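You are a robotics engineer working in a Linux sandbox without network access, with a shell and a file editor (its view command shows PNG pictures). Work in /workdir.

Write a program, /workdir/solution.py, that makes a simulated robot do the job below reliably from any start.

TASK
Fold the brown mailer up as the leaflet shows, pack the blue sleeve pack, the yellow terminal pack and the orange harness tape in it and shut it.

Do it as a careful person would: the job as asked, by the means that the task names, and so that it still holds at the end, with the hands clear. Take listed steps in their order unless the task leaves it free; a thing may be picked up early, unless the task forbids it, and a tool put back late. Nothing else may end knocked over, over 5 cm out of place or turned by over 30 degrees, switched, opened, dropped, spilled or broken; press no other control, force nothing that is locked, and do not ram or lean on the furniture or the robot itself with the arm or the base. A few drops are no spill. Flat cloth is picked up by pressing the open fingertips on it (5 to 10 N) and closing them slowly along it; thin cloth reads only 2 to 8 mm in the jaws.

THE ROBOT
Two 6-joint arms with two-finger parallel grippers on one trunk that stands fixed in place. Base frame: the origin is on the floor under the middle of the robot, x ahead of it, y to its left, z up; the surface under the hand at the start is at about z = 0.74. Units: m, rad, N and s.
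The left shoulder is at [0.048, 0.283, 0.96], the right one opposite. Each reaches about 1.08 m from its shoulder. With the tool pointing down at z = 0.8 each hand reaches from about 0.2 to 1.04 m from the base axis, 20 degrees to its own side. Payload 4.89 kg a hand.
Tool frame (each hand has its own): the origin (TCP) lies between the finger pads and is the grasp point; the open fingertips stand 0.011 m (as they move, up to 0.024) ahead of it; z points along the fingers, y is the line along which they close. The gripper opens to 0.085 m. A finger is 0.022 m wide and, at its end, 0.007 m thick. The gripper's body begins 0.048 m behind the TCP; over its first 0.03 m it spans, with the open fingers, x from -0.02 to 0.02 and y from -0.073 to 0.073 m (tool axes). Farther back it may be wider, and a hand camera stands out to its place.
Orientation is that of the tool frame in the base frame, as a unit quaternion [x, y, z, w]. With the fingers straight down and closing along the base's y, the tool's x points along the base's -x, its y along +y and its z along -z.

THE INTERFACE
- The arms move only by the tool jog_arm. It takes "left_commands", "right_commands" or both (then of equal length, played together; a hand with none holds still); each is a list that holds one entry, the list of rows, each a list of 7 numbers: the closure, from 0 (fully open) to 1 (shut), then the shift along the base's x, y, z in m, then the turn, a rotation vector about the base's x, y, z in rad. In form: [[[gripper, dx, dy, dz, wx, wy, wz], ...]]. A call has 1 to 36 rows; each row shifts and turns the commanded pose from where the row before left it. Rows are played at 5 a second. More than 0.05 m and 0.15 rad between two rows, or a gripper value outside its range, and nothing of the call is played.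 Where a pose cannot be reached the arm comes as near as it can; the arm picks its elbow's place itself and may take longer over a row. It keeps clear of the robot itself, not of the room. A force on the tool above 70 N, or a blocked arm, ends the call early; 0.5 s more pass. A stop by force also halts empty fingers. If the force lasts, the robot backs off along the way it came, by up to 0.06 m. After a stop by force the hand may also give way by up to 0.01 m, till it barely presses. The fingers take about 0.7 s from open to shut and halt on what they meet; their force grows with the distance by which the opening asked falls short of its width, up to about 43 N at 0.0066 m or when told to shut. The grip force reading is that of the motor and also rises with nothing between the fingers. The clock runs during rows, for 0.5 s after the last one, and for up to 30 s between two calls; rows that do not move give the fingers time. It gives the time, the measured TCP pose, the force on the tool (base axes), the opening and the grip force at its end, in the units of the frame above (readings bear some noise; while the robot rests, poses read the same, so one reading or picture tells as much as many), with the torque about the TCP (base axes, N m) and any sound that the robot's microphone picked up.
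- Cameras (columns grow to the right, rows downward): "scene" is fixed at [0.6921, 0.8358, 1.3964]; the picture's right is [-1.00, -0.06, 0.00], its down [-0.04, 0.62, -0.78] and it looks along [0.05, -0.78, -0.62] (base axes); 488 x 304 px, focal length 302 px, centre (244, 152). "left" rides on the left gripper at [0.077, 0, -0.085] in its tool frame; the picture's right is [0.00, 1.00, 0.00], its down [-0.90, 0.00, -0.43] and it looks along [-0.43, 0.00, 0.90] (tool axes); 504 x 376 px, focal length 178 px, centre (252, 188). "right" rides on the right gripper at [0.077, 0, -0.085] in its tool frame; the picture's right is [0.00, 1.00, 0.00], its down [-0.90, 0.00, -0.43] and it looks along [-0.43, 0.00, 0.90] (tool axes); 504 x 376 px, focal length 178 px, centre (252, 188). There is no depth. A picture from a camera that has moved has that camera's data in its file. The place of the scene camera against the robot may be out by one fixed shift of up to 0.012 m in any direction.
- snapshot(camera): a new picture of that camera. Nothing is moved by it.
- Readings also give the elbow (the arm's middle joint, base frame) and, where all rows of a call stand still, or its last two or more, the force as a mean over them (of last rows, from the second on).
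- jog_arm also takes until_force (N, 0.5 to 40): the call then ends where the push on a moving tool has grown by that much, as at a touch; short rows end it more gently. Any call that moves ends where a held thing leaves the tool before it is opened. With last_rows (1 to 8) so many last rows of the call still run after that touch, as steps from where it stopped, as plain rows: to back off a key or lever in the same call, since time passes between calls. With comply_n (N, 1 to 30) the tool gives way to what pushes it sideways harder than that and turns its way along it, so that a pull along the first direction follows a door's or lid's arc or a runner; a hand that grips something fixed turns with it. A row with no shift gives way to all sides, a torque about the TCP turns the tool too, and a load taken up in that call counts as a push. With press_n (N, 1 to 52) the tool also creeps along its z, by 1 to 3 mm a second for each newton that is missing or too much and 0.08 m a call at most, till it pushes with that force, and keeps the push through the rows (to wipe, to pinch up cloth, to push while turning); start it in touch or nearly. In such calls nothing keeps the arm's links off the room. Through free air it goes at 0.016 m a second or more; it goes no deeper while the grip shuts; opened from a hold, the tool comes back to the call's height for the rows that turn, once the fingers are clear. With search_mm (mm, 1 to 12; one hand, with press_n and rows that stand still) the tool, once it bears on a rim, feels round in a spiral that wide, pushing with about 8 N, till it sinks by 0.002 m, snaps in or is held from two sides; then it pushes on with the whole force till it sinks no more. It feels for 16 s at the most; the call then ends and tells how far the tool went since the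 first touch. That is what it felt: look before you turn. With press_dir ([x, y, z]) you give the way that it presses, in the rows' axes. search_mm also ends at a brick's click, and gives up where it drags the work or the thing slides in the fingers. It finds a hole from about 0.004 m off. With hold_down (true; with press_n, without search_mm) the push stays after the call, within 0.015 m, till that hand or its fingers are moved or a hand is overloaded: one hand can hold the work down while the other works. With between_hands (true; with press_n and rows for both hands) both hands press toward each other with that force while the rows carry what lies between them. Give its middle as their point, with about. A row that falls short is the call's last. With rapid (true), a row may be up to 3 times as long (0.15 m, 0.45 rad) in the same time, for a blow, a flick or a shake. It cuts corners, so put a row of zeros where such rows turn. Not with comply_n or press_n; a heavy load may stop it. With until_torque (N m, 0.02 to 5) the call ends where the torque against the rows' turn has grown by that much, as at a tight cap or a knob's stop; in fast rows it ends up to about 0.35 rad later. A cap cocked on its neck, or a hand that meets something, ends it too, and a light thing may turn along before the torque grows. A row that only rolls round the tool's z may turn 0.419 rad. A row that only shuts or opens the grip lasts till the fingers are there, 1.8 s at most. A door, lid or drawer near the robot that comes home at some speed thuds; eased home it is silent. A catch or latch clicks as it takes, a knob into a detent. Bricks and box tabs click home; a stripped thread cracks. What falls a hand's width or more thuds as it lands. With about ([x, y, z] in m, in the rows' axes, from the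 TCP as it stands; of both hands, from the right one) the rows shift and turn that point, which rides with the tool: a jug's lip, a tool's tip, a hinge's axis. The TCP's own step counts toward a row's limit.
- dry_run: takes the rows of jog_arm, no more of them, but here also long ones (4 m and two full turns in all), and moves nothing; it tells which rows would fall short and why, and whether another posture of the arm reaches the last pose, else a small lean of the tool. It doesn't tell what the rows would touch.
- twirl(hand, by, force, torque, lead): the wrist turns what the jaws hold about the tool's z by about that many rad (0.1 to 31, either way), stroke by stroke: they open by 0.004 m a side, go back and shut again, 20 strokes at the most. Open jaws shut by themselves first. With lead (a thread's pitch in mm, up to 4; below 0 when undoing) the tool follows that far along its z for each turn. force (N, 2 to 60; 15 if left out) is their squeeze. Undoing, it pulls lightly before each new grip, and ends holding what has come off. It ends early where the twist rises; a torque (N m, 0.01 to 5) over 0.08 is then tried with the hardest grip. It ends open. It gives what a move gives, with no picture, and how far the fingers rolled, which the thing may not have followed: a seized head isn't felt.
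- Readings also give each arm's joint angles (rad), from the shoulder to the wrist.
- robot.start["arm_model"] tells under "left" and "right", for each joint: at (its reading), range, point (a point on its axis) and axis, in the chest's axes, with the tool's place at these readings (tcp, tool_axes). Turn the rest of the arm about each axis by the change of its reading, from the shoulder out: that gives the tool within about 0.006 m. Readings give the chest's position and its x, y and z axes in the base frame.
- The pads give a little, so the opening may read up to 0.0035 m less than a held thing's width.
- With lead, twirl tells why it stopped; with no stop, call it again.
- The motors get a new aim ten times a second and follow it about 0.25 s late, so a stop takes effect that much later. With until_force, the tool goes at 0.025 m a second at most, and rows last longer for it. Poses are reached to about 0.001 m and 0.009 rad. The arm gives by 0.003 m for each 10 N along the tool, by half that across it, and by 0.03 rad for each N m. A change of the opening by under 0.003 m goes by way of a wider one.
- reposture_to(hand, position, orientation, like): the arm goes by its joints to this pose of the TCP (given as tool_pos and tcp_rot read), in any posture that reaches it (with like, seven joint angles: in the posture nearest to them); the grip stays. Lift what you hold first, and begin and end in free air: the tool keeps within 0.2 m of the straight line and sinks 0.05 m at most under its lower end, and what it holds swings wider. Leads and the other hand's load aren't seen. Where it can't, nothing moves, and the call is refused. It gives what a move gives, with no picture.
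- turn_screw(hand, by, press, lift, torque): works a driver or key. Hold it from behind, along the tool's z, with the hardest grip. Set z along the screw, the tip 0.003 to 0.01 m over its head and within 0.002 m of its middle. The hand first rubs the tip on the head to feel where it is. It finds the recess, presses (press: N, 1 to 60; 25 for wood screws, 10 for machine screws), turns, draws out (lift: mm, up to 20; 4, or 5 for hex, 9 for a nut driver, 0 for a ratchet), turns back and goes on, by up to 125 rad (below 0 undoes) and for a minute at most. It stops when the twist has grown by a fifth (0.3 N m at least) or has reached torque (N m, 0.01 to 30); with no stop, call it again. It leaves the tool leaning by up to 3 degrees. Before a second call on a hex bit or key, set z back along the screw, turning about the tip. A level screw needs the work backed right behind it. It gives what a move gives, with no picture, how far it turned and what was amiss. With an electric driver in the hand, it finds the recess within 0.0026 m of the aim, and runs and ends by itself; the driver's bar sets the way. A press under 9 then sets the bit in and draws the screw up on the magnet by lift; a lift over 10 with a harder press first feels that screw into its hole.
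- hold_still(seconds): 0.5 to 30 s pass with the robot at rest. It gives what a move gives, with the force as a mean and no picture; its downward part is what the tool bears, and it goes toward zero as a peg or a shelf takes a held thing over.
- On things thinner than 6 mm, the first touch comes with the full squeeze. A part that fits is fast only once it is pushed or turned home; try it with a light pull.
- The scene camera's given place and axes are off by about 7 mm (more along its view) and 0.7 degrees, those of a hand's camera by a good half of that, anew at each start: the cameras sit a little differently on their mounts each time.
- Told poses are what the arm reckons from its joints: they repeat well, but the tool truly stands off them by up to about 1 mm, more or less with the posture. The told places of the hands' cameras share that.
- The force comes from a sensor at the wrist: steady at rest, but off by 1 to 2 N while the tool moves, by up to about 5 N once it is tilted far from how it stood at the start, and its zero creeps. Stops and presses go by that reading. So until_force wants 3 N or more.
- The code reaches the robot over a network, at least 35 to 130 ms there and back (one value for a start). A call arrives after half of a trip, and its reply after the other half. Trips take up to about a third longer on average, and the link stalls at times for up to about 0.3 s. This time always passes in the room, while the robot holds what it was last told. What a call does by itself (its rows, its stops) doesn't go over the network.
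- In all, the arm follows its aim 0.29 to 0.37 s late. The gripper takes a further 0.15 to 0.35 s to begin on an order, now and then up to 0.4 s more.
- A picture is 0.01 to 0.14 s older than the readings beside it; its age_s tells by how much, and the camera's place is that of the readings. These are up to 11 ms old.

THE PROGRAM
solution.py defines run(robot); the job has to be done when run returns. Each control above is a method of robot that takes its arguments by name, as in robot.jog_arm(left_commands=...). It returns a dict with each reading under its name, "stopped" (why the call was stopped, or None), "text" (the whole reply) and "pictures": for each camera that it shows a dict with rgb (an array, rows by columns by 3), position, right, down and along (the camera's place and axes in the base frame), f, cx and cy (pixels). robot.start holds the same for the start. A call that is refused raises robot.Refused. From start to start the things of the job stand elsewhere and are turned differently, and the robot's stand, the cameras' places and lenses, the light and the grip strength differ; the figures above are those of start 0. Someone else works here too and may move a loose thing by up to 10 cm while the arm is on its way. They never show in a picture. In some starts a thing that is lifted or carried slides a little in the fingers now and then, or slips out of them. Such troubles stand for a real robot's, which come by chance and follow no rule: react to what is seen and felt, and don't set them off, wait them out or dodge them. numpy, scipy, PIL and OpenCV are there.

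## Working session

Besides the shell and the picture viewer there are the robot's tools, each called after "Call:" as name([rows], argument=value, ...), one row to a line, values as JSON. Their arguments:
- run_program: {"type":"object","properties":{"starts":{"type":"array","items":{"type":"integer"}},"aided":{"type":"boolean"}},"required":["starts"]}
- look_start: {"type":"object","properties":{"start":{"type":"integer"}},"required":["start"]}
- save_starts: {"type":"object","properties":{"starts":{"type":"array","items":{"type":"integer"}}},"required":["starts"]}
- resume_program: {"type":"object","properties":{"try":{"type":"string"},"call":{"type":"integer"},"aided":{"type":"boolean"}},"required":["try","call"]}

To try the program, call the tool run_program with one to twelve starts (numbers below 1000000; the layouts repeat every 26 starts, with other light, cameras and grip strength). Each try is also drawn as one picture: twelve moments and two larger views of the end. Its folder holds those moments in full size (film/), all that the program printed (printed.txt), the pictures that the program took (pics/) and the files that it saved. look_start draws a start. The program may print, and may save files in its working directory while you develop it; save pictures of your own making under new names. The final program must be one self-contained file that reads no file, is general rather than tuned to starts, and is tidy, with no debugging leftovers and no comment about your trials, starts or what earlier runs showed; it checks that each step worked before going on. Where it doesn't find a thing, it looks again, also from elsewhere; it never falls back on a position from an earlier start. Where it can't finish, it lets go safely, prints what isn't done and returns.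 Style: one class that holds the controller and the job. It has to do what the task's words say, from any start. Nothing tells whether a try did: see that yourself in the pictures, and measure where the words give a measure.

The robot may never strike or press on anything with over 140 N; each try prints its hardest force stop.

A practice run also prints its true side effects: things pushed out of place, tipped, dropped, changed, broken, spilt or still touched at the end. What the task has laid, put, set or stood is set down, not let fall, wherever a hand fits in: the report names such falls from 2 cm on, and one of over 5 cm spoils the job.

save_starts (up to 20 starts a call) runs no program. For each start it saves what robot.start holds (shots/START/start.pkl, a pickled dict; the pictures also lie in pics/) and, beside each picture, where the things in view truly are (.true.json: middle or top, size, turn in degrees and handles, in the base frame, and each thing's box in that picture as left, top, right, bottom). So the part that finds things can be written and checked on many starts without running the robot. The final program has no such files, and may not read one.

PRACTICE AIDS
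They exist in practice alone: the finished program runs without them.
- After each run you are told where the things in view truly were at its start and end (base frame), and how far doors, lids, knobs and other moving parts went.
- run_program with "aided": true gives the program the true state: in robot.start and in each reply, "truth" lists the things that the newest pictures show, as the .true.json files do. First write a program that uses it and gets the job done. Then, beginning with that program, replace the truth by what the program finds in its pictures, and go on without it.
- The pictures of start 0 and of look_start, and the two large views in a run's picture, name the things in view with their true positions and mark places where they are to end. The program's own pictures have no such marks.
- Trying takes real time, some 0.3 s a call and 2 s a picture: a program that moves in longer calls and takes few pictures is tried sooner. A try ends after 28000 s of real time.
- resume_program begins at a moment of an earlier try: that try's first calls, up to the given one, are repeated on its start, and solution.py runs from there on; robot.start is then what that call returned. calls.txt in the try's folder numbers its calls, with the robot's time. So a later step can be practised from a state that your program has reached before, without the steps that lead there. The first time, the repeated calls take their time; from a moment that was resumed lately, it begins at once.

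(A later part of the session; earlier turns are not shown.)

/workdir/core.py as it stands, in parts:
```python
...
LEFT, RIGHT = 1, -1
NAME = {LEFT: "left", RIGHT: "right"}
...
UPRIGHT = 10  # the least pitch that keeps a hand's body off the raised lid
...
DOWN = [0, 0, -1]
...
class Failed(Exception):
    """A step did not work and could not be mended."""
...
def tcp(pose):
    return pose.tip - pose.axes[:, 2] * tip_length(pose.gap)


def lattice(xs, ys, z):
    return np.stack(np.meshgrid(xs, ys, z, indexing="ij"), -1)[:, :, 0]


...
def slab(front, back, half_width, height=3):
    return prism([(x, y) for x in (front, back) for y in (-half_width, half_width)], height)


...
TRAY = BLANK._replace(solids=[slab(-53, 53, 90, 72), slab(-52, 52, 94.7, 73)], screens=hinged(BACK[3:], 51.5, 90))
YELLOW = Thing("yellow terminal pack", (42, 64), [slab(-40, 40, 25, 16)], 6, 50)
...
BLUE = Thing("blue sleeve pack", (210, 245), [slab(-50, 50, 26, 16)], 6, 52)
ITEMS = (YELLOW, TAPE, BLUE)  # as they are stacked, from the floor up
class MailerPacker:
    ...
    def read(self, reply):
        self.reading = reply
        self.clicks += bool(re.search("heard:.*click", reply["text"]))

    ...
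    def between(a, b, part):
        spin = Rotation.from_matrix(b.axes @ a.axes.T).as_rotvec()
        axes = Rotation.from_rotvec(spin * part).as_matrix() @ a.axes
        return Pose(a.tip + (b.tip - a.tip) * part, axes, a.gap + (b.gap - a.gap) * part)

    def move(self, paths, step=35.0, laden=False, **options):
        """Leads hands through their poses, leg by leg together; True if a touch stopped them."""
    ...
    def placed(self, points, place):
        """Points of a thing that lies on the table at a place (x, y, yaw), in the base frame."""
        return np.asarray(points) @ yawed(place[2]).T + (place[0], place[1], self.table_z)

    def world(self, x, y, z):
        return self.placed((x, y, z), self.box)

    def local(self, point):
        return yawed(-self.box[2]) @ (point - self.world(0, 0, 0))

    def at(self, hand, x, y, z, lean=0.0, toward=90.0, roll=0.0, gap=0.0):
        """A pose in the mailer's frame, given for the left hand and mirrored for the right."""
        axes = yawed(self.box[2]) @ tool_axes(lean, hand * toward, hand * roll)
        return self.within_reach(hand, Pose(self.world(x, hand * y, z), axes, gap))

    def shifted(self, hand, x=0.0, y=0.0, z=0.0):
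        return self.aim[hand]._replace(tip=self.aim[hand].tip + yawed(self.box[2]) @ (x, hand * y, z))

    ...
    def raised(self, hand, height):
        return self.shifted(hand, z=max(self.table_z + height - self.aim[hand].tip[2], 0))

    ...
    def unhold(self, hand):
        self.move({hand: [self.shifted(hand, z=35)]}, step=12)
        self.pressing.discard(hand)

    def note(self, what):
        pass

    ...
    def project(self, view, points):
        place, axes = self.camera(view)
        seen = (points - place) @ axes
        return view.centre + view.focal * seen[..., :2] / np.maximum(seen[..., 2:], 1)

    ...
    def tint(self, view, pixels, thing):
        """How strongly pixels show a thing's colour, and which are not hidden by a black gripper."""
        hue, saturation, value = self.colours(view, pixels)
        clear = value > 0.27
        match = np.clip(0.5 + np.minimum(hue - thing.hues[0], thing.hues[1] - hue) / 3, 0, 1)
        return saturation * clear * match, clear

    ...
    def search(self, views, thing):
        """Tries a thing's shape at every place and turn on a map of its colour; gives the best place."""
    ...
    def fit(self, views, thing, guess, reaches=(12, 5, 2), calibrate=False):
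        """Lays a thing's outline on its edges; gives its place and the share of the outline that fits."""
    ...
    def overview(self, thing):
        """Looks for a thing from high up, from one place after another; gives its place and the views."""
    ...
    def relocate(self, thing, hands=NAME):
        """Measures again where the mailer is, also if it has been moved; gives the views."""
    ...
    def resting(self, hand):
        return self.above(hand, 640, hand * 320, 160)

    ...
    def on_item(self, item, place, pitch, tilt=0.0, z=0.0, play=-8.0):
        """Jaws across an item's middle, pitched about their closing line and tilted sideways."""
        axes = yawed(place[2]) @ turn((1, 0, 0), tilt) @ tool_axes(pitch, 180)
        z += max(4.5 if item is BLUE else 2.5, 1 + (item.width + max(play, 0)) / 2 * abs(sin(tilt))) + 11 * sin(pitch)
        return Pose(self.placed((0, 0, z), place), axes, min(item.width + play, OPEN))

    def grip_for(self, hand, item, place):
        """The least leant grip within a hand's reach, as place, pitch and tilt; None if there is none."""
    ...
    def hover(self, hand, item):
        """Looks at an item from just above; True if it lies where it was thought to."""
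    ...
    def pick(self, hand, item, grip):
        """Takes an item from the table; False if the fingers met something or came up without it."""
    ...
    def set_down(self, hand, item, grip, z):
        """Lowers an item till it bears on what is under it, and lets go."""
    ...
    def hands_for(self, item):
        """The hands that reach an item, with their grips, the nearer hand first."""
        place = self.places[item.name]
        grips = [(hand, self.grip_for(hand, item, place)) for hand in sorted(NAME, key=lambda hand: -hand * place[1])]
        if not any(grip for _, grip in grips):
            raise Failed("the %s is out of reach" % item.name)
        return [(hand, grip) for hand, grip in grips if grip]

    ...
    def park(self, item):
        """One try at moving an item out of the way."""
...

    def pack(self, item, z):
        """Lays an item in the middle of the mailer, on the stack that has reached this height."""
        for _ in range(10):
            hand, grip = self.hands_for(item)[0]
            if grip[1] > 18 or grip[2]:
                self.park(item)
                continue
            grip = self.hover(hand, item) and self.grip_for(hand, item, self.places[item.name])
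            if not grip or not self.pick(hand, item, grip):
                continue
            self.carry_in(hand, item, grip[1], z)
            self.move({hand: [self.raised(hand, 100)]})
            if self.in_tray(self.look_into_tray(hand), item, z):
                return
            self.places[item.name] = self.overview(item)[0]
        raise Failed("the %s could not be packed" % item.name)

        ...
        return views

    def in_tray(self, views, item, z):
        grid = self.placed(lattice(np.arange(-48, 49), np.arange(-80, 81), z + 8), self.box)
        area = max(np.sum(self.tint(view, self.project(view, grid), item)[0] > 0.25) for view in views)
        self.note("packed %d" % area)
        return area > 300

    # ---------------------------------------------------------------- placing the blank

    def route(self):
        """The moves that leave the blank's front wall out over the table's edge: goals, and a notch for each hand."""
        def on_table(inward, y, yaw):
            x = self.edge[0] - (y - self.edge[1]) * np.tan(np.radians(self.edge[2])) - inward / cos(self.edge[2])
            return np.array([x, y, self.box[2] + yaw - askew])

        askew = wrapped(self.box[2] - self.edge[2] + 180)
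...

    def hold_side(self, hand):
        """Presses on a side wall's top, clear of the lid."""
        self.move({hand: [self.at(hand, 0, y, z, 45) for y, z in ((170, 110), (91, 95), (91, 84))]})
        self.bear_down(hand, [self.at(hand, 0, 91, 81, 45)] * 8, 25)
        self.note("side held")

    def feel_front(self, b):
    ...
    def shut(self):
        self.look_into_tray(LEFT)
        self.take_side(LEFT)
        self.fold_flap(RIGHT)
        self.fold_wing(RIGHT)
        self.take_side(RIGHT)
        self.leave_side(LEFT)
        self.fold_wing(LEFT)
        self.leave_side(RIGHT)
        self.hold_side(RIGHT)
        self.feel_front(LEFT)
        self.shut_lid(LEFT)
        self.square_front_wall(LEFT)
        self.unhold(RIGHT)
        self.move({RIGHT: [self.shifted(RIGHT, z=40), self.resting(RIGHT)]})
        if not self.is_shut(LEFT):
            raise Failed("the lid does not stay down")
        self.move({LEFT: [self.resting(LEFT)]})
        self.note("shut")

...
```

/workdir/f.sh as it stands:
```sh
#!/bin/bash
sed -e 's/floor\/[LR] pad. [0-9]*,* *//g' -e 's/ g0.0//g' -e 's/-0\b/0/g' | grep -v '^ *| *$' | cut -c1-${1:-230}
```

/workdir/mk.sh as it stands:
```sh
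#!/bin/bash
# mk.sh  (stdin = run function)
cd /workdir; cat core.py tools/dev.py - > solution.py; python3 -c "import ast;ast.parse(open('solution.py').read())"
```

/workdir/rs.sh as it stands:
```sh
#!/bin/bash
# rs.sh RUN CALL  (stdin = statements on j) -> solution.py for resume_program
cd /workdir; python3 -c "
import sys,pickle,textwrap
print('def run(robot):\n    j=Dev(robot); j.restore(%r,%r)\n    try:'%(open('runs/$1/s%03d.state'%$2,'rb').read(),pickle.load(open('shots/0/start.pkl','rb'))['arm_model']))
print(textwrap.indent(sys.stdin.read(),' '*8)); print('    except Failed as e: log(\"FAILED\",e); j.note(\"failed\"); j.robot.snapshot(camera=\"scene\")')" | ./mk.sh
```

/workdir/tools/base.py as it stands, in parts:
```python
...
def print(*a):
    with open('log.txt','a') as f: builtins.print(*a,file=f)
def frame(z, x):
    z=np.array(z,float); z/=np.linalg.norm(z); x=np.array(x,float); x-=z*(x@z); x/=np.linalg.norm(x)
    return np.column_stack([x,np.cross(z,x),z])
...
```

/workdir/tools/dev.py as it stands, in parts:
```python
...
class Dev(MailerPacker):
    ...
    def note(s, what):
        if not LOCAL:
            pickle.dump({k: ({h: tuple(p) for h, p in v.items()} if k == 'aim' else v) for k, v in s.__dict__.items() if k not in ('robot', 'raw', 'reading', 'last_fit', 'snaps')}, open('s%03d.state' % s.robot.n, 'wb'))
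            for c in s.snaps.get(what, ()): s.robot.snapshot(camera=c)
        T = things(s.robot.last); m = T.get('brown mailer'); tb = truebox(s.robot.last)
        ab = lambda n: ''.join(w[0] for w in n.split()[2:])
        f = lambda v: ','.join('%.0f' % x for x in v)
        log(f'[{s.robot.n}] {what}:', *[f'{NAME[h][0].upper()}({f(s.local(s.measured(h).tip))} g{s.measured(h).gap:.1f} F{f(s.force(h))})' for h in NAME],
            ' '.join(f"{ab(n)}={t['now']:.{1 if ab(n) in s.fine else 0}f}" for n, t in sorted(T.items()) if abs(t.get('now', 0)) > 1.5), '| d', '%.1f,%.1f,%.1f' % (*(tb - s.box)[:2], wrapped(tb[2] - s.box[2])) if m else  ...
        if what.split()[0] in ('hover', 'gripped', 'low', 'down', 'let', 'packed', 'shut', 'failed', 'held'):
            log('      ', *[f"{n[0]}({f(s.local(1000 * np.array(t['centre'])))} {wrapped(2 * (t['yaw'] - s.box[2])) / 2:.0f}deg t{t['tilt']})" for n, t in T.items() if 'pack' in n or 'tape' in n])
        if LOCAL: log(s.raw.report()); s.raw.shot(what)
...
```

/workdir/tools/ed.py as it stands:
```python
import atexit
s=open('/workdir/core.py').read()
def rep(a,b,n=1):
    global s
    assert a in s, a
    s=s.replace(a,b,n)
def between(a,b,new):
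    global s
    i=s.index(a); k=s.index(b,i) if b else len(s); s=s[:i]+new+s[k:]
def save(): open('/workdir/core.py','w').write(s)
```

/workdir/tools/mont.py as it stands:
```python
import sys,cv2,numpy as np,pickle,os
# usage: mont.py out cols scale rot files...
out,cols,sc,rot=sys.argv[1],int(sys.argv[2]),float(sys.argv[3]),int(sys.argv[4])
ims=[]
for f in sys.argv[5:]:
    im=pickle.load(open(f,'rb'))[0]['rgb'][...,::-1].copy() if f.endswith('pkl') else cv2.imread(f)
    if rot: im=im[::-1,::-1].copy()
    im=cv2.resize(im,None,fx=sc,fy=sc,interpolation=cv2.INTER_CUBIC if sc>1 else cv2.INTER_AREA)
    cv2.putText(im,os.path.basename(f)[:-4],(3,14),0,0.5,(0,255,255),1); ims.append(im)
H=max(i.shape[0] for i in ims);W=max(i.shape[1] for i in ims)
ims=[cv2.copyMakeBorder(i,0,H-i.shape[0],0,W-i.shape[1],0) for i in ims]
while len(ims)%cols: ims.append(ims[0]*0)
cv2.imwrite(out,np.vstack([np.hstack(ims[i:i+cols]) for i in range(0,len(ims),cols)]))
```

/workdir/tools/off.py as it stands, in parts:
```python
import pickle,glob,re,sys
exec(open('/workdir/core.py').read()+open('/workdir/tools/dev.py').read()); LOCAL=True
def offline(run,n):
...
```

View /workdir/v/a.png

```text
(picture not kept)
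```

View /workdir/runs/040_start102/film.png

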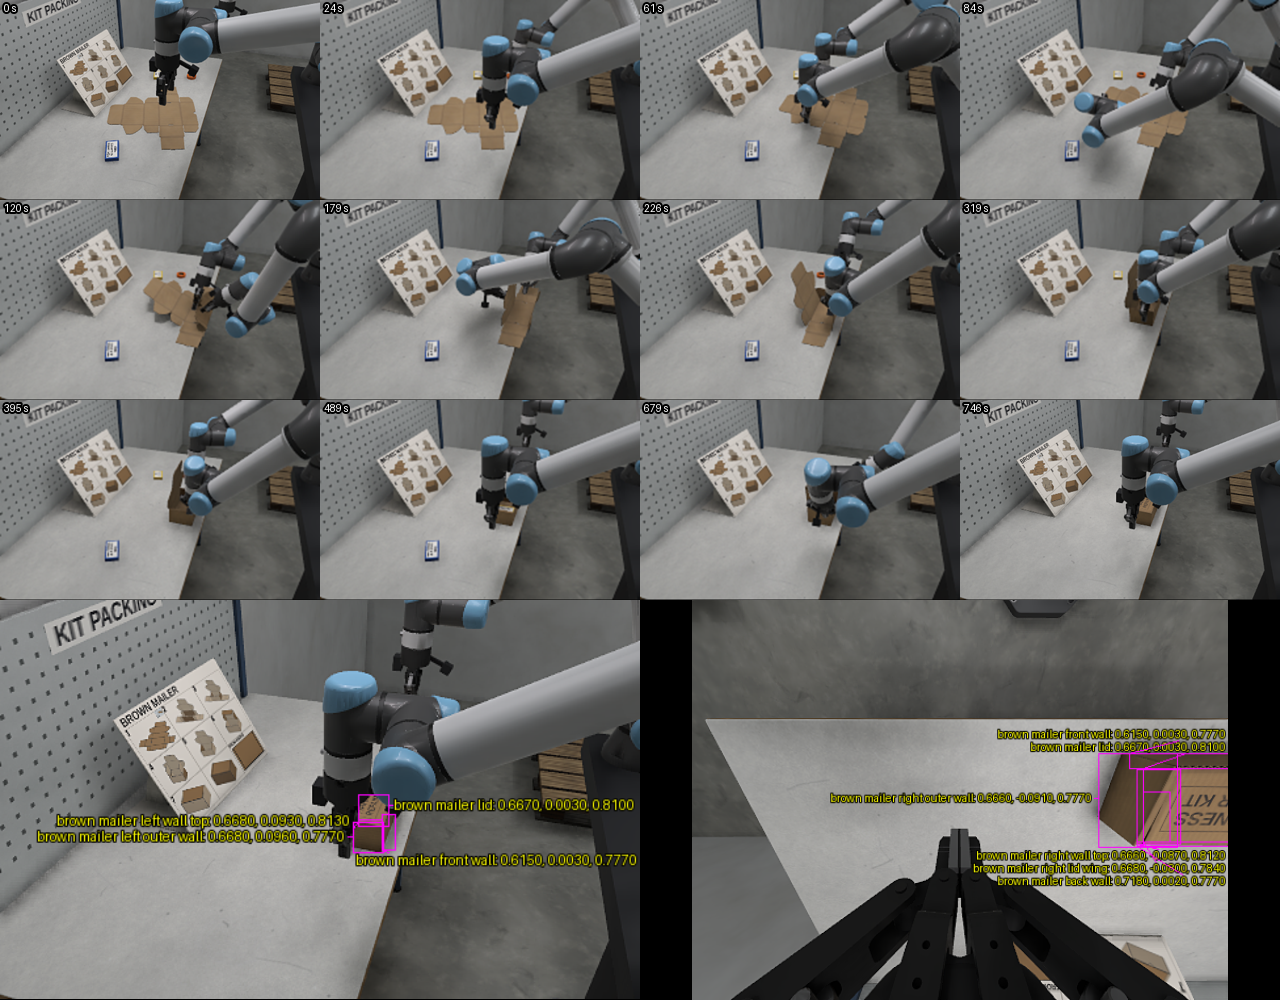

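```bash
cd /workdir; for d in runs/040_*; do echo -n "$d: "; ls $d/pics/*.png | sed 's/.*\///; s/.png//; s/_left/L/; s/_right/R/' | tail -n +4 | tr '\n' ' '; echo; done; python3 tools/mont.py v/a.png 4 0.7 0 $(ls runs/040_start102/pics/*.png | tail -15 | head -8)
```

```text
runs/040_start100: 003L 004R 008L 009R 013L 014R 019R 028R 032R 049L 066L 067R 071L 072R 082L 083R 097L 118L 148R 162L 170L 198R 222R 230L 242R 246R 255L 266R 270L 278R 290L 294L 313R 327L 358L 
runs/040_start101: 003L 004R 008L 009R 013L 014R 020R 036L 037R 041L 042R 053L 054R 068L 089L 121R 135L 143L 172R 196R 205L 217R 221R 229L 240R 245L 253R 265L 269L 288R 302L 333L 
runs/040_start102: 003L 004R 008L 009R 013L 014R 019R 036L 037R 041L 042R 053L 054R 069L 091L 122R 136L 145L 176R 199R 208L 220R 224R 233L 240R 245L 246R 249R 257L 268R 272L 281R 291L 296L 314R 328L 359L 
runs/040_start103: 003L 004R 008L 009R 013L 014R 020L 021R 031L 032R 036L 052L 053R 067L 088L 120R 134L 143L 172R 195R 204L 216R 220R 229R 237L 248R 253L 261R 273L 277L 296R 310L 343L 
runs/040_start104: 003L 004R 008L 009R 013L 014R 020R 036R 053L 054R 058L 059R 070L 071R 086L 107L 138R 152L 160L 189R 212R 221L 233R 237R 246L 257R 261L 269R 281L 285L 304R 318L 349L 
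runs/040_start105: 003L 004R 008L 009R 013L 014R 020L 036L 037R 041L 042R 053L 054R 068L 089L 121R 135L 144L 172R 198R 207L 219R 223R 231L 242R 247L 255R 267L 271L 290R 304L 339L 
runs/040_start106: 003L 004R 008L 009R 013L 014R 020R 036L 037R 041L 042R 053L 054R 068L 089L 121R 135L 144L 173R 196R 205L 217R 221R 230L 241R 245L 253R 265L 269L 288R 302L 333L 
runs/040_start107: 003L 004R 008L 009R 013L 014R 020R 029R 033R 050R 067L 083L 084R 088L 089R 099L 100R 113L 133L 163R 176L 184L 212R 236R 246R 251L 252R 255R 263L 275R 279R 288L 299R 303L 314L 319L 320R 323L 331R 343L 347L 365R 379L 410L 
runs/040_start108: 003L 004R 008L 009R 013L 014R 019R 036L 037R 041L 042R 053L 054R 068L 089L 121R 135L 144L 172R 196R 205L 215R 220R 228L 239R 243L 252R 264L 268L 287R 301L 332L 
runs/040_start109: 003L 004R 008L 009R 013L 014R 020R 036R 054L 055R 059L 060R 071L 072R 086L 107L 137R 152L 160L 188R 212R 220L 232R 236R 245L 256R 260L 269R 280L 285L 303R 317L 348L 
runs/040_start110: 003L 004R 008L 009R 013L 014R 019R 037L 054L 055R 059L 060R 070L 071R 085L 106L 136R 151L 159L 188R 213R 216R 225L 237R 241R 250L 261R 265L 273R 285L 289L 308R 322L 355L 
runs/040_start111: 003L 004R 008L 009R 013L 014R 020L 037L 038R 042L 043R 054L 055R 069L 090L 122R 136L 144L 173R 197R 206L 218R 222R 230L 241R 245L 254R 266L 270L 289R 303L 334L 
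```

View /workdir/v/a.png

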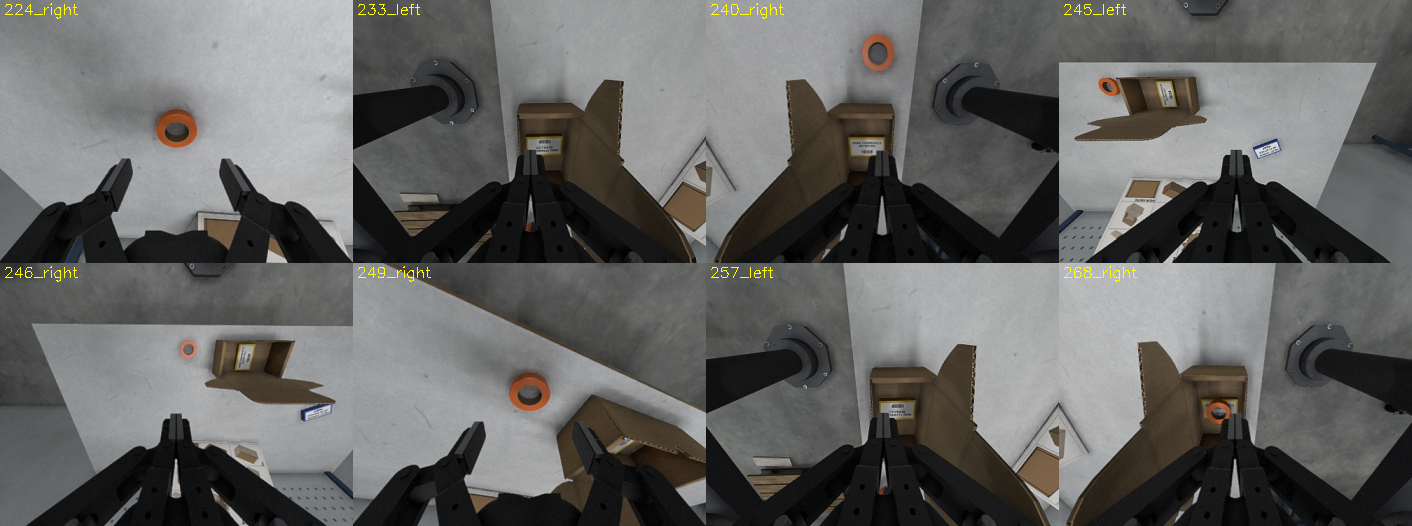

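```bash
cd /workdir && P=runs/040_start; python3 tools/mont.py v/a.png 4 0.7 0 ${P}100/pics/{019,028,032}_right.png ${P}110/pics/213_right.png ${P}107/pics/{020,029,033,236}_right.png ${P}107/pics/{252_right,255_right,303_left,323_left}.png; for d in runs/03[46]_*; do echo -n "$d: "; grep -oE "\] (hover .|gripped|packed|let go)" $d/log.txt | sed 's/\] //; s/hover /h/; s/gripped/G/; s/packed/P/; s/let go/L/' | tr '\n' ' '; echo; done
```

```text
runs/034_start57: hy G L ho G L hy G L P ho G L P hb G L P 
runs/034_start58: ho G L hb G L hy G L P ho G L P hb G L P 
runs/034_start59: hb G L hy G L P ho G L P hb G L P 
runs/034_start60: ho ho G L hy G L P ho G L P hb G L P 
runs/034_start61: hb G L hy hy hy G L P ho G L P hb G L P 
runs/034_start62: hy G L ho G L hy G L P ho G L P hb G L P 
runs/034_start63: hy G hy G L P ho G L P hb G L P 
runs/034_start64: ho G L hy G L P ho G L P hb hb G L P 
runs/034_start66: hy G L ho G L hy G L P ho G L P hb G hb hb G L P 
runs/034_start67: hy hb G L hy G L P ho G L P hb G L P 
runs/034_start68: ho G L hy G P hy G L P ho G L P hb G L P 
runs/034_start91: hy G L ho G L hb G L hy G L P ho G L P hb G L P 
runs/036_start52: hy G L ho G L hy G L P ho G L P hb G L P 
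runs/036_start69: hy G L ho G L hb G L hy G L P ho G L P hb G L P 
runs/036_start70: hy G L ho G L hy G hy G L P ho G L P hb G L P 
runs/036_start71: ho G L hy G L P ho G ho ho G L P hb G L P 
runs/036_start72: hb G L hy G L P ho G L P hb G L P 
runs/036_start73: hy G L P ho G L P hb G L P 
runs/036_start74: hy G L hb G L hy G L P ho G L P hb G L P 
runs/036_start75: 
runs/036_start76: ho hy G L P ho G L P hb G L P 
runs/036_start77: hy G L P ho G L P hb G L P 
runs/036_start80: hy G L hy G L P ho G L P hb G L P 
runs/036_start81: hy G L ho G L hb G L hy G L P ho ho G L P hb G L P 
```

View /workdir/v/a.png

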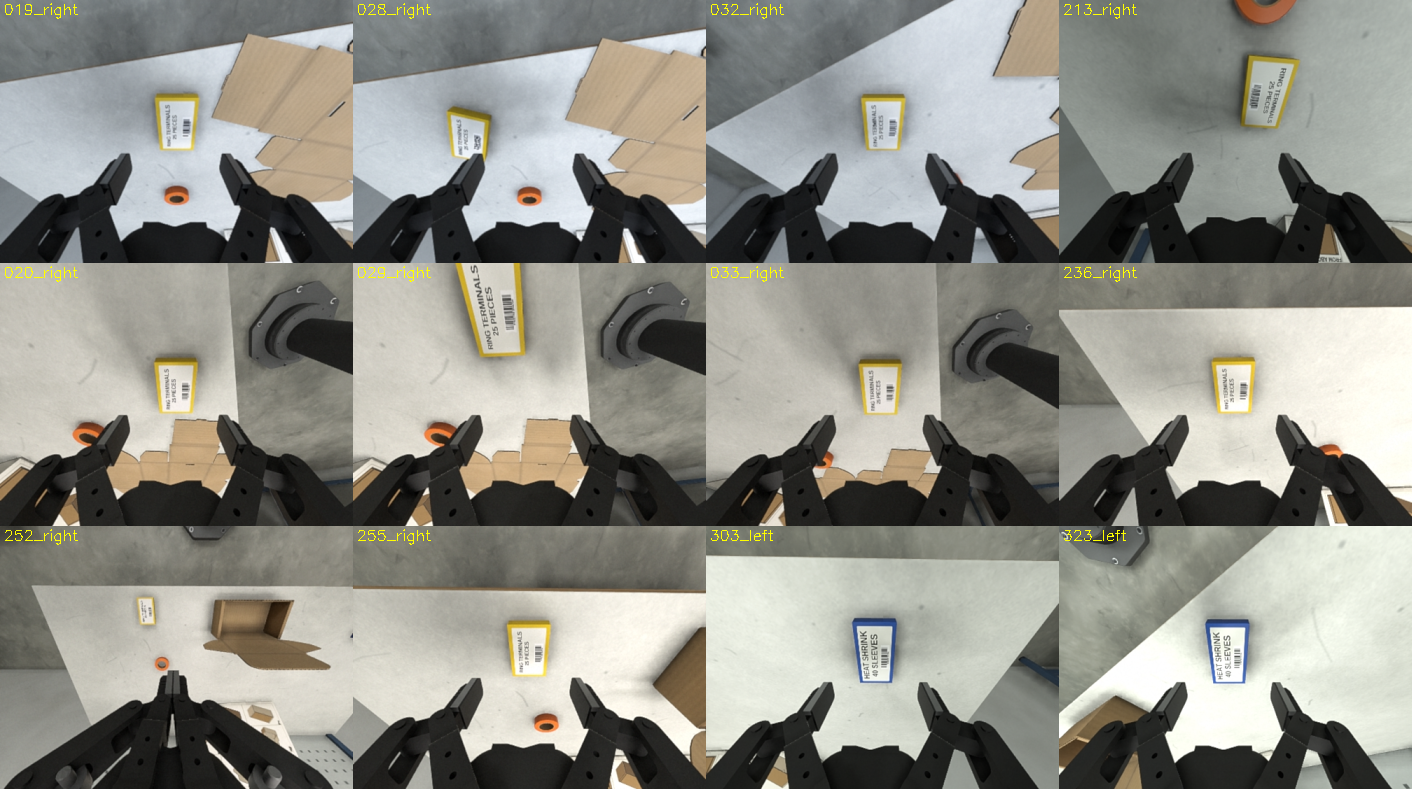

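```bash
cd /workdir && python3 - <<'E'
import glob,re
for d in sorted(glob.glob('runs/03[46]_*')):
    L=open(d+'/log.txt').read().split('\n'); out=[]; it=None
    for i,l in enumerate(L):
        m=re.match(r'\[\d+\] (hover (.)|gripped|low|let go)',l)
        if not m: continue
        if m.group(2): it=m.group(2); continue
        H=[list(map(float,x)) for x in re.findall(r'[LR]\(([-\d]+),([-\d]+),([-\d]+) g([\d.]+)',l)]; h=max(H,key=lambda v:v[3])
        t=re.search(it+r'\(([-\d]+),([-\d]+),([-\d]+) ([-\d]+)deg t(\d+)',L[i+1])
        if t and m.group(1)=='low': t=list(map(float,t.groups())); out.append('%s(%d,%d,%d t%d)'%(it,t[0]-h[0],t[1]-h[1],t[2]-h[2],t[4]))
    print(d[-7:],*out)
E
grep -A12 -E "hover yellow" runs/034_start68/log.txt | ./f.sh 170 | head -24
```

```text
start57 y(-2,1,5 t0) o(0,0,5 t0) y(0,0,4 t1) o(0,0,4 t0) b(0,1,3 t6)
start58 o(-1,0,5 t0) b(0,0,-2 t0) y(0,0,5 t0) o(0,0,4 t0) b(0,0,4 t5)
start59 b(0,0,3 t0) y(0,0,5 t0) o(1,-1,5 t0) b(-1,-1,2 t5)
start60 o(0,1,5 t0) y(-1,0,4 t0) o(1,0,5 t0) b(1,1,-5 t5)
start61 b(2,-2,3 t0) y(-1,0,5 t0) o(0,1,5 t0) b(0,3,3 t5)
start62 y(0,0,4 t0) o(2,0,6 t0) y(0,0,5 t1) o(1,0,5 t0) b(0,2,2 t5)
start63 y(-1,0,4 t0) o(1,0,5 t0) b(0,2,2 t5)
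start64 o(1,0,5 t0) y(0,0,4 t0) o(1,-1,5 t0) b(0,1,2 t6)
start66 y(0,0,5 t0) o(0,-1,5 t0) y(0,-1,5 t0) o(1,-1,5 t0) b(-1,-1,2 t5)
start67 b(-1,-1,2 t0) y(0,0,4 t0) o(0,-1,5 t0) b(0,1,3 t5)
start68 o(0,0,5 t0) y(-2,-1,4 t0) o(0,0,4 t1) b(-1,0,3 t5)
start91 y(0,0,5 t0) o(0,0,6 t0) b(1,0,4 t0) y(1,1,5 t0) o(1,-1,3 t1) b(-1,0,3 t5)
start52 y(-1,1,5 t0) o(-1,1,5 t0) y(0,-1,5 t0) o(-1,-1,4 t0) b(0,1,3 t6)
start69 y(0,0,5 t0) o(-2,0,5 t0) b(-1,-1,4 t0) y(0,0,5 t0) o(1,-1,4 t0) b(0,-1,2 t5)
start70 y(-2,0,5 t0) o(0,-1,5 t0) y(0,0,5 t0) o(0,1,5 t0) b(1,-1,-3 t6)
start71 o(-2,0,6 t0) y(-1,1,5 t0) o(1,-1,4 t0) b(0,1,2 t5)
start72 b(2,-1,-1 t0) y(-1,0,5 t0) o(-1,0,5 t0) b(-1,2,1 t5)
start73 y(-2,-1,4 t0) o(1,0,5 t0) b(-1,2,3 t5)
start74 y(-1,1,4 t0) b(-1,0,2 t0) y(0,1,4 t0) o(1,0,5 t0) b(0,1,3 t5)
start75
start76 y(0,0,5 t0) o(0,1,4 t0) b(-1,0,2 t5)
start77 y(-2,0,4 t0) o(0,0,6 t1) b(0,0,2 t6)
start80 y(0,1,5 t0) y(0,0,4 t0) o(0,1,6 t0) b(0,3,3 t5)
start81 y(0,0,3 t0) o(1,1,4 t0) b(0,0,3 t0) y(-1,1,5 t0) o(1,0,4 t0) b(-1,-1,2 t5)
[179] hover yellow terminal pack [ 837.1 -354.7  -84.5] 1.00: L(-44,320,160 F0,0,0) R(155,-357,70 g85.0 F-1,0,0) lbe=90 lfe=90 liw=85 low=90 lwt=94 rbe=90 riw=90 row=90 r
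       b(252,317,8 65deg t0) y(153,-354,8 -84deg t0) o(66,-470,8 31deg t0)
[182] gripped: L(-44,320,160 F-1,0,0) R(152,-355,6 g50.0 F-1,0,-1) lbe=90 lfe=90 liw=85 low=90 lwt=94 rbe=90 riw=90 row=90 rwt=90 | d 1.3,1.7,0.2 
       b(252,317,8 65deg t0) y(152,-354,11 -84deg t0) o(66,-470,8 31deg t0)
   >> 184 stopped in row 9 (right hand): the held thing left the tool; the commanded pose is now the measured one
[189] relocated 1.02: L(-48,317,160 F0,0,0) R(-36,-73,150 F-1,0,0) bw=91 fw=90 lwt=94 rbe=90 rfe=90 riw=90 row=90 rwt=90 | d 0.1,0.9,0.8 
[190] packed 0 [0. 0. 0.] 0.00: L(-48,317,160 F0,0,0) R(-44,-323,159 F0,0,0) lbe=90 lfe=90 liw=85 low=90 lwt=94 rfe=90 riw=90 row=90 rwt=90 | d 0.1,0.8,0.7 
       b(248,316,8 65deg t0) y(96,-333,8 -59deg t0) o(68,-472,8 31deg t0)
[194] overview yellow terminal pack [ 779.4 -332.9  -58.8] 0.90: L(-7,217,320 F-1,0,0) R(-4,-223,319 F-1,0,0) lfe=90 liw=85 low=90 lwt=94 riw=90 row=90 rwt=90 | d 0.1,0.8
[197] hover yellow terminal pack [ 779.6 -331.3  -59.1] 1.00: L(-48,317,161 F0,0,0) R(96,-334,69 g84.8 F-1,0,0) lfe=90 liw=85 low=90 lwt=94 rbe=90 rfe=90 riw=90 row=90 rw
       b(248,316,8 65deg t0) y(96,-333,8 -59deg t0) o(68,-472,8 31deg t0)
[200] gripped: L(-48,317,161 F0,0,1) R(97,-333,6 g50.0 F-1,0,-1) lfe=90 liw=85 low=90 lwt=94 rbe=90 rfe=90 riw=90 row=90 rwt=90 | d 0.1,0.8,0.7 
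       b(248,316,8 65deg t0) y(96,-332,11 -59deg t0) o(68,-472,8 31deg t0)
[205] relocated 1.02: L(-34,74,150 F0,0,0) R(-26,-287,36 g50.0 F-1,0,-1) bw=91 fw=90 lbe=90 lfe=90 liw=85 low=90 lwt=94 rwt=90 | d 0.6,2.2,0.4 
[208] low: L(-42,321,159 F-1,-1,1) R(1,0,23 g50.0 F-1,0,0) bw=91 fw=90 lfe=90 liw=85 low=90 rbe=90 rfe=90 riw=90 row=90 rwt=90 | d 0.6,2.1,0.4 
       b(254,314,8 64deg t0) y(-1,-1,27 0deg t0) o(58,-470,8 30deg t0)
   >> 209 stopped in row 9 (right hand): touch
[209] down: L(-42,321,159 F-1,0,1) R(1,0,7 g50.0 F0,0,1) bw=91 fw=90 lbe=90 lfe=90 liw=85 low=90 rbe=90 rfe=90 riw=90 row=90 rwt=90 | d 0.6,2.1,0.4 
       b(254,314,8 64deg t0) y(-1,-1,11 0deg t0) o(58,-470,8 30deg t0)
[211] let go: L(-42,320,159 F0,0,1) R(1,0,7 g56.1 F-1,0,0) bw=91 fw=90 lbe=90 lfe=90 liw=85 low=90 rbe=90 rfe=90 riw=90 row=90 rwt=90 | d 0.6,2.1,0.4 
       b(254,314,8 64deg t0) y(-1,-1,11 0deg t0) o(58,-470,8 30deg t0)
[216] relocated 1.02: L(-48,317,159 F0,0,1) R(-34,-73,149 F0,0,0) bw=91 fw=90 lwt=94 rbe=90 rfe=90 riw=90 row=90 rwt=90 | d 0.3,-1.0,0.8 
```

```bash
cd /workdir && cp core.py core_v5.py && cat > /tmp/e.py <<'E'
exec(open('tools/ed.py').read())
between('    def pack(self, item, z):','    # ---------------------------------------------------------------- placing the blank','''    def drag(self, hand, start, goal, lean, toward):
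        """Draws a thing along under the shut fingertips, between two spots in the mailer's frame."""
        def finger(spot, z):
            x, y = spot + 14 * (goal - start) / np.linalg.norm(goal - start)
            return self.at(hand, x, hand * y, z, lean, toward)

        self.move({hand: [self.resting(hand), finger(start, 120), finger(start, 90)]})
        if self.move({hand: [finger(start, 12)]}, step=4, until_force=4):
            self.note("drag from")
            z = self.local(self.aim[hand].tip)[2]
            self.move({hand: [finger(start, z)] * 4 + [finger(goal, z)]}, step=4, press_n=6, press_dir=DOWN)
            self.note("drag to")
        self.move({hand: [self.raised(hand, 120), self.resting(hand)]})

    def spot(self, place):
        return self.local(self.placed((0, 0, 0), place))[:2]

    def crowded(self, item, grip):
        """True if the hand's body or its camera would meet the erected mailer in this grip."""
        body = lattice(np.arange(-40, 41, 10), np.arange(-75, 76, 10), -85)
        camera = lattice(np.arange(40, 101, 10), np.arange(-25, 26, 10), -85)
        room = self.room([self.placed(solid, self.box) for solid in (slab(-53, 53, 95), slab(35, 55, 143))])
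        pose = self.on_item(item, *grip)
        return any(room(tcp(pose) + part @ pose.axes.T).min() < 8 for part in (body, camera))

    def pack(self, item, z):
        """Lays an item in the middle of the mailer, on the stack that has reached this height."""
        for _ in range(12):
            hand, grip = self.hands_for(item)[0]
            if self.crowded(item, grip):
                spot = self.spot(grip[0])
                self.drag(hand, spot, spot + (0, 80 * hand), 40, 90)
            elif grip[1] > 18 or grip[2]:
                self.park(item)
            else:
                grip = self.hover(hand, item) and self.grip_for(hand, item, self.places[item.name])
                if not grip or not self.pick(hand, item, grip):
                    continue
                self.carry_in(hand, item, grip[1], z)
                self.move({hand: [self.raised(hand, 100)]})
                if self.lies_inside(hand, item, z):
                    return
            self.places[item.name] = self.overview(item)[0]
        raise Failed("the %s could not be packed" % item.name)

    def carry_in(self, hand, item, pitch, z):
        """The long pack only fits across the mailer; the hand then leans away from the upright lid."""
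        def grip(x, y, yaw):
            return np.array([*self.world(x, hand * y, 0)[:2], self.box[2] + yaw]), pitch, tilt

        yaw, tilt, lane, x = (-90 * hand, 5 * hand, -25, -6) if item is BLUE else (0, 0, -8, 0)
        if self.bring(hand, item, [self.on_item(item, *grip(-10, 290, yaw / 2), z=30)], step=25):
            self.look_into_tray(-hand)
            stops = (lane, 170, 88), (lane, 0, 88), (x - 4, 0, 76)
            way_in = [self.on_item(item, *grip(*stop[:2], yaw), z=stop[2]) for stop in stops]
            if self.bring(hand, item, way_in, step=20):
                self.set_down(hand, item, grip(x, 0, yaw), z)

    def look_into_tray(self, hand, y=70.0):
        self.move({hand: [self.at(hand, -35, stop, 150, roll=-90) for stop in (70, y)]})
        views = self.relocate(TRAY, [hand])
        self.move({hand: [self.at(hand, -35, 220, 150, roll=-90), self.resting(hand)]})
        return views

    def lies_inside(self, hand, item, z):
        """True if an item is seen in the mailer. Off the middle it would block a wing or the flap, so it is moved."""
        stacked = item._replace(solids=[item.solids[0] + (0, 0, z)])
        for _ in range(3):
            views = self.look_into_tray(hand, -60)
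            grid = self.placed(lattice(np.arange(-48, 49), np.arange(-80, 81), z + 8), self.box)
            area = np.sum(self.tint(views[0], self.project(views[0], grid), item)[0] > 0.25)
            self.note("packed %d" % area)
            if area < 300:
                return False
            spot = self.spot(self.fit(views, stacked, self.search(views, stacked))[0])
            self.note("lies %s" % spot)
            if np.linalg.norm(spot) < (6 if item is YELLOW else 15):
                break
            hand = LEFT if spot[1] > 0 else RIGHT
            self.hold_side(-hand, -12)
            self.drag(hand, spot, np.zeros(2), UPRIGHT, 180)
            self.leave_rim(-hand)
        return True

''')
rep('''    def hold_side(self, hand):''','''    def hold_rim(self, hand, x):''')
rep('self.hold_side(-hand, -12)','self.hold_rim(-hand, -12)')
rep('self.hold_side(RIGHT)','self.hold_rim(RIGHT, 0)')
rep('self.at(hand, 0, y, z, 45) for','self.at(hand, x, y, z, 45) for')
rep('''self.at(hand, 0, 91, 81, 45)] * 8, 25)
        self.note("side held")
''','''self.at(hand, x, 91, 81, 45)] * 8, 25)
        self.note("side held")

    def leave_rim(self, hand):
        self.unhold(hand)
        self.move({hand: [self.shifted(hand, z=40), self.resting(hand)]})
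''')
rep('''        self.unhold(RIGHT)
        self.move({RIGHT: [self.shifted(RIGHT, z=40), self.resting(RIGHT)]})
''','''        self.leave_rim(RIGHT)
''')
save()
d=open('tools/dev.py').read()
d=d.replace("'failed', 'held')","'failed', 'held', 'drag', 'dropped')")
d+='''class Dropper(Dev):
    drops = {}
    def bring(s, hand, item, path, **k):
        y = s.drops.pop(item.name[0], None) if len(path) == 3 else None
        if y is None: return super().bring(hand, item, path, **k)
        p = s.between(path[0], path[1], 1 - y / 170)
        if super().bring(hand, item, [path[0], p], **k):
            s.move({hand: [p._replace(gap=item.width + 10.0)] * 5}); s.robot.snapshot(camera=NAME[hand]); s.note('dropped %d' % y)
        return False
'''
open('tools/dev.py','w').write(d)
E
python3 /tmp/e.py; sed -i 's/j=Dev(robot); j.restore/j=Dropper(robot); j.restore/' rs.sh; ./rs.sh 036_start73 133 <<'E'
Dropper.drops=dict(y=125,o=50,b=110)
for n,i in enumerate(ITEMS): j.pack(i,3+16*n)
E
```

```text
(no output)
```

Call:
resume_program(try="036_start73", call=133, aided=true)

```text
start 73: the program ran to its end; ended at 409 s after 23 calls; force stops 0; side effects: kit box front is still touched; kit terminals was dropped, not set down; yellow terminal pack was let fall 9 cm into its place; picture: runs/041_start73/film.png
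truly, at the start (base frame, m): brown mailer middle [0.717, -0.024, 0.741], turned -84.0 degrees; blue sleeve pack middle [0.796, 0.4, 0.748], turned 132.0 degrees; brown mailer inside top [0.721, -0.023, 0.743], turned -84.0 degrees; yellow terminal pack middle [0.835, -0.436, 0.748], turned -148.0 degrees; orange harness tape middle [0.88, -0.278, 0.748], turned 21.0 degrees; brown mailer left front ear middle [0.62, 0.079, 0.741], turned to -0.0 degrees (shut 90.0, open 0.0); brown mailer left inner wall middle [0.694, 0.181, 0.741], turned to -0.0 degrees (shut 90.0, open 0.0); brown mailer left wall top middle [0.699, 0.143, 0.741], turned to -0.0 degrees (shut 90.0, open 0.0); brown mailer left outer wall middle [0.703, 0.104, 0.741], turned to -0.0 degrees (shut 90.0, open 0.0); brown mailer front wall middle [0.631, -0.034, 0.741], turned to -0.0 degrees (shut 90.0, open 0.0); brown mailer left back ear middle [0.79, 0.098, 0.741], turned to 0.0 degrees (shut 90.0, open 0.0)
truly, at the end (base frame, m): brown mailer middle [0.668, 0.372, 0.842], turned 0.0 degrees; yellow terminal pack middle [0.698, -0.106, 0.748], turned -179.0 degrees; orange harness tape middle [0.88, -0.278, 0.748], turned 21.0 degrees; brown mailer left wall top middle [0.61, 0.372, 0.941], turned to 92.3 degrees (shut 90.0, open 0.0); brown mailer front wall middle [0.681, 0.32, 0.875], turned to 89.8 degrees (shut 90.0, open 0.0); brown mailer left outer wall middle [0.594, 0.372, 0.91], turned to 89.6 degrees (shut 90.0, open 0.0); brown mailer back wall middle [0.681, 0.423, 0.875], turned to 90.7 degrees (shut 90.0, open 0.0); brown mailer left lid wing middle [0.612, 0.421, 0.993], turned to 1.3 degrees (shut 90.0, open 0.0); brown mailer lid middle [0.713, 0.421, 0.954], turned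 to 1.1 degrees (shut 90.0, open 0.0); brown mailer right inner wall middle [0.762, 0.371, 0.844], turned to 89.8 degrees (shut 90.0, open 0.0); brown mailer right outer wall middle [0.768, 0.371, 0.841], turned to 89.6 degrees (shut 90.0, open 0.0); brown mailer tuck flap middle [0.743, 0.418, 1.03], turned to 0.8 degrees (shut 90.0, open 0.0); brown mailer right lid wing middle [0.813, 0.421, 0.914], turned to 0.2 degrees (shut 90.0, open 0.0)
truly, parts that move: brown mailer left front ear turns from 90 (shut) to 0 (open) degrees: -0 at the start, -24 to 172 on the way, 89.5 at the end; brown mailer left inner wall turns from 90 (shut) to 0 (open) degrees: -0 at the start, -0 to 108.9 on the way, 87.1 at the end; brown mailer left wall top turns from 90 (shut) to 0 (open) degrees: -0 at the start, -0 to 93.8 on the way, 92.3 at the end; brown mailer left outer wall turns from 90 (shut) to 0 (open) degrees: -0 at the start, -0 to 90.4 on the way, 89.6 at the end; brown mailer front wall turns from 90 (shut) to 0 (open) degrees: -0 at the start, -1.3 to 145.3 on the way, 89.8 at the end; brown mailer left back ear turns from 90 (shut) to 0 (open) degrees: 0 at the start, -21.4 to 165.3 on the way, 89.5 at the end; brown mailer right inner wall turns from 90 (shut) to 0 (open) degrees: -0 at the start, -0 to 109.6 on the way, 89.8 at the end; brown mailer right wall top turns from 90 (shut) to 0 (open) degrees: -0 at the start, -0 to 97.8 on the way, 89.7 at the end
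```

```bash
cd /workdir; cat runs/041_start73/log.txt | ./f.sh 200; cat runs/041_start73/calls.txt | tail -24 | tr '\n' ';'
```

```text
[4] hover yellow terminal pack [ 836.3 -435.5   31.7] 1.00: L(-47,320,160 g2.8 F0,-1,-1) R(151,-437,70 g85.0 F1,0,2) bw=91 fw=90 lbe=90 lfe=90 liw=87 low=90 lwt=92 rfe=90 riw=90 | d -19.0,371.7,89.9 t
       b(109,400,8 -48deg t0) y(148,-436,8 32deg t0) o(193,-278,8 21deg t0)
[7] gripped: L(-47,320,160 g2.8 F0,0,-1) R(150,-435,5 g50.0 F1,0,0) bw=91 fw=90 lbe=90 lfe=90 liw=87 low=90 lwt=92 rfe=90 riw=90 | d -19.0,371.7,89.9 t22
       b(109,400,8 -48deg t0) y(148,-436,11 32deg t0) o(193,-278,8 21deg t0)
[12] relocated 1.05: L(-54,51,150 g2.8 F0,0,-1) R(-33,-309,36 g50.0 F2,0,1) bw=91 fw=90 lbe=90 lfe=90 liw=87 low=90 lwt=92 rfe=90 riw=90 | d -2.8,23.4,0.3 t22
   >> 15 heard: thud
[16] dropped 125: L(-62,301,159 g2.8 F0,0,0) R(-8,-125,92 g60.5 F1,0,2) bw=91 fw=90 lbe=90 lfe=90 liw=87 low=90 lwt=92 rfe=90 riw=90 | d -36.6,352.2,89.4 t22
       b(93,380,8 -49deg t0) y(-9,-125,8 0deg t0) o(171,-299,8 20deg t0)
FAILED the mailer is not where it should be, or out of shape
[22] failed: L(-62,301,159 g2.8 F0,0,0) R(-35,60,150 F1,-1,1) bw=91 fw=90 lbe=90 lfe=90 liw=87 low=90 lwt=92 rfe=90 riw=90 | d -36.6,352.2,89.4 t22
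       b(93,380,8 -49deg t0) y(-9,-125,8 0deg t0) o(171,-299,8 20deg t0)
133 366.0 s jog_arm;134 367.2 s hold_still;135 372.0 s jog_arm;136 373.2 s hold_still;137 373.4 s snapshot;138 375.6 s jog_arm;139 377.1 s jog_arm;140 379.3 s jog_arm;141 380.8 s jog_arm;142 383.4 s jog_arm;143 386.9 s jog_arm;144 388.1 s hold_still;145 388.3 s snapshot;146 394.1 s jog_arm;147 397.1 s jog_arm;148 398.9 s jog_arm;149 399.0 s snapshot;150 400.1 s jog_arm;151 404.1 s jog_arm;152 405.3 s hold_still;153 405.4 s snapshot;154 407.8 s hold_still;155 407.9 s snapshot;156 409.2 s snapshot;
```

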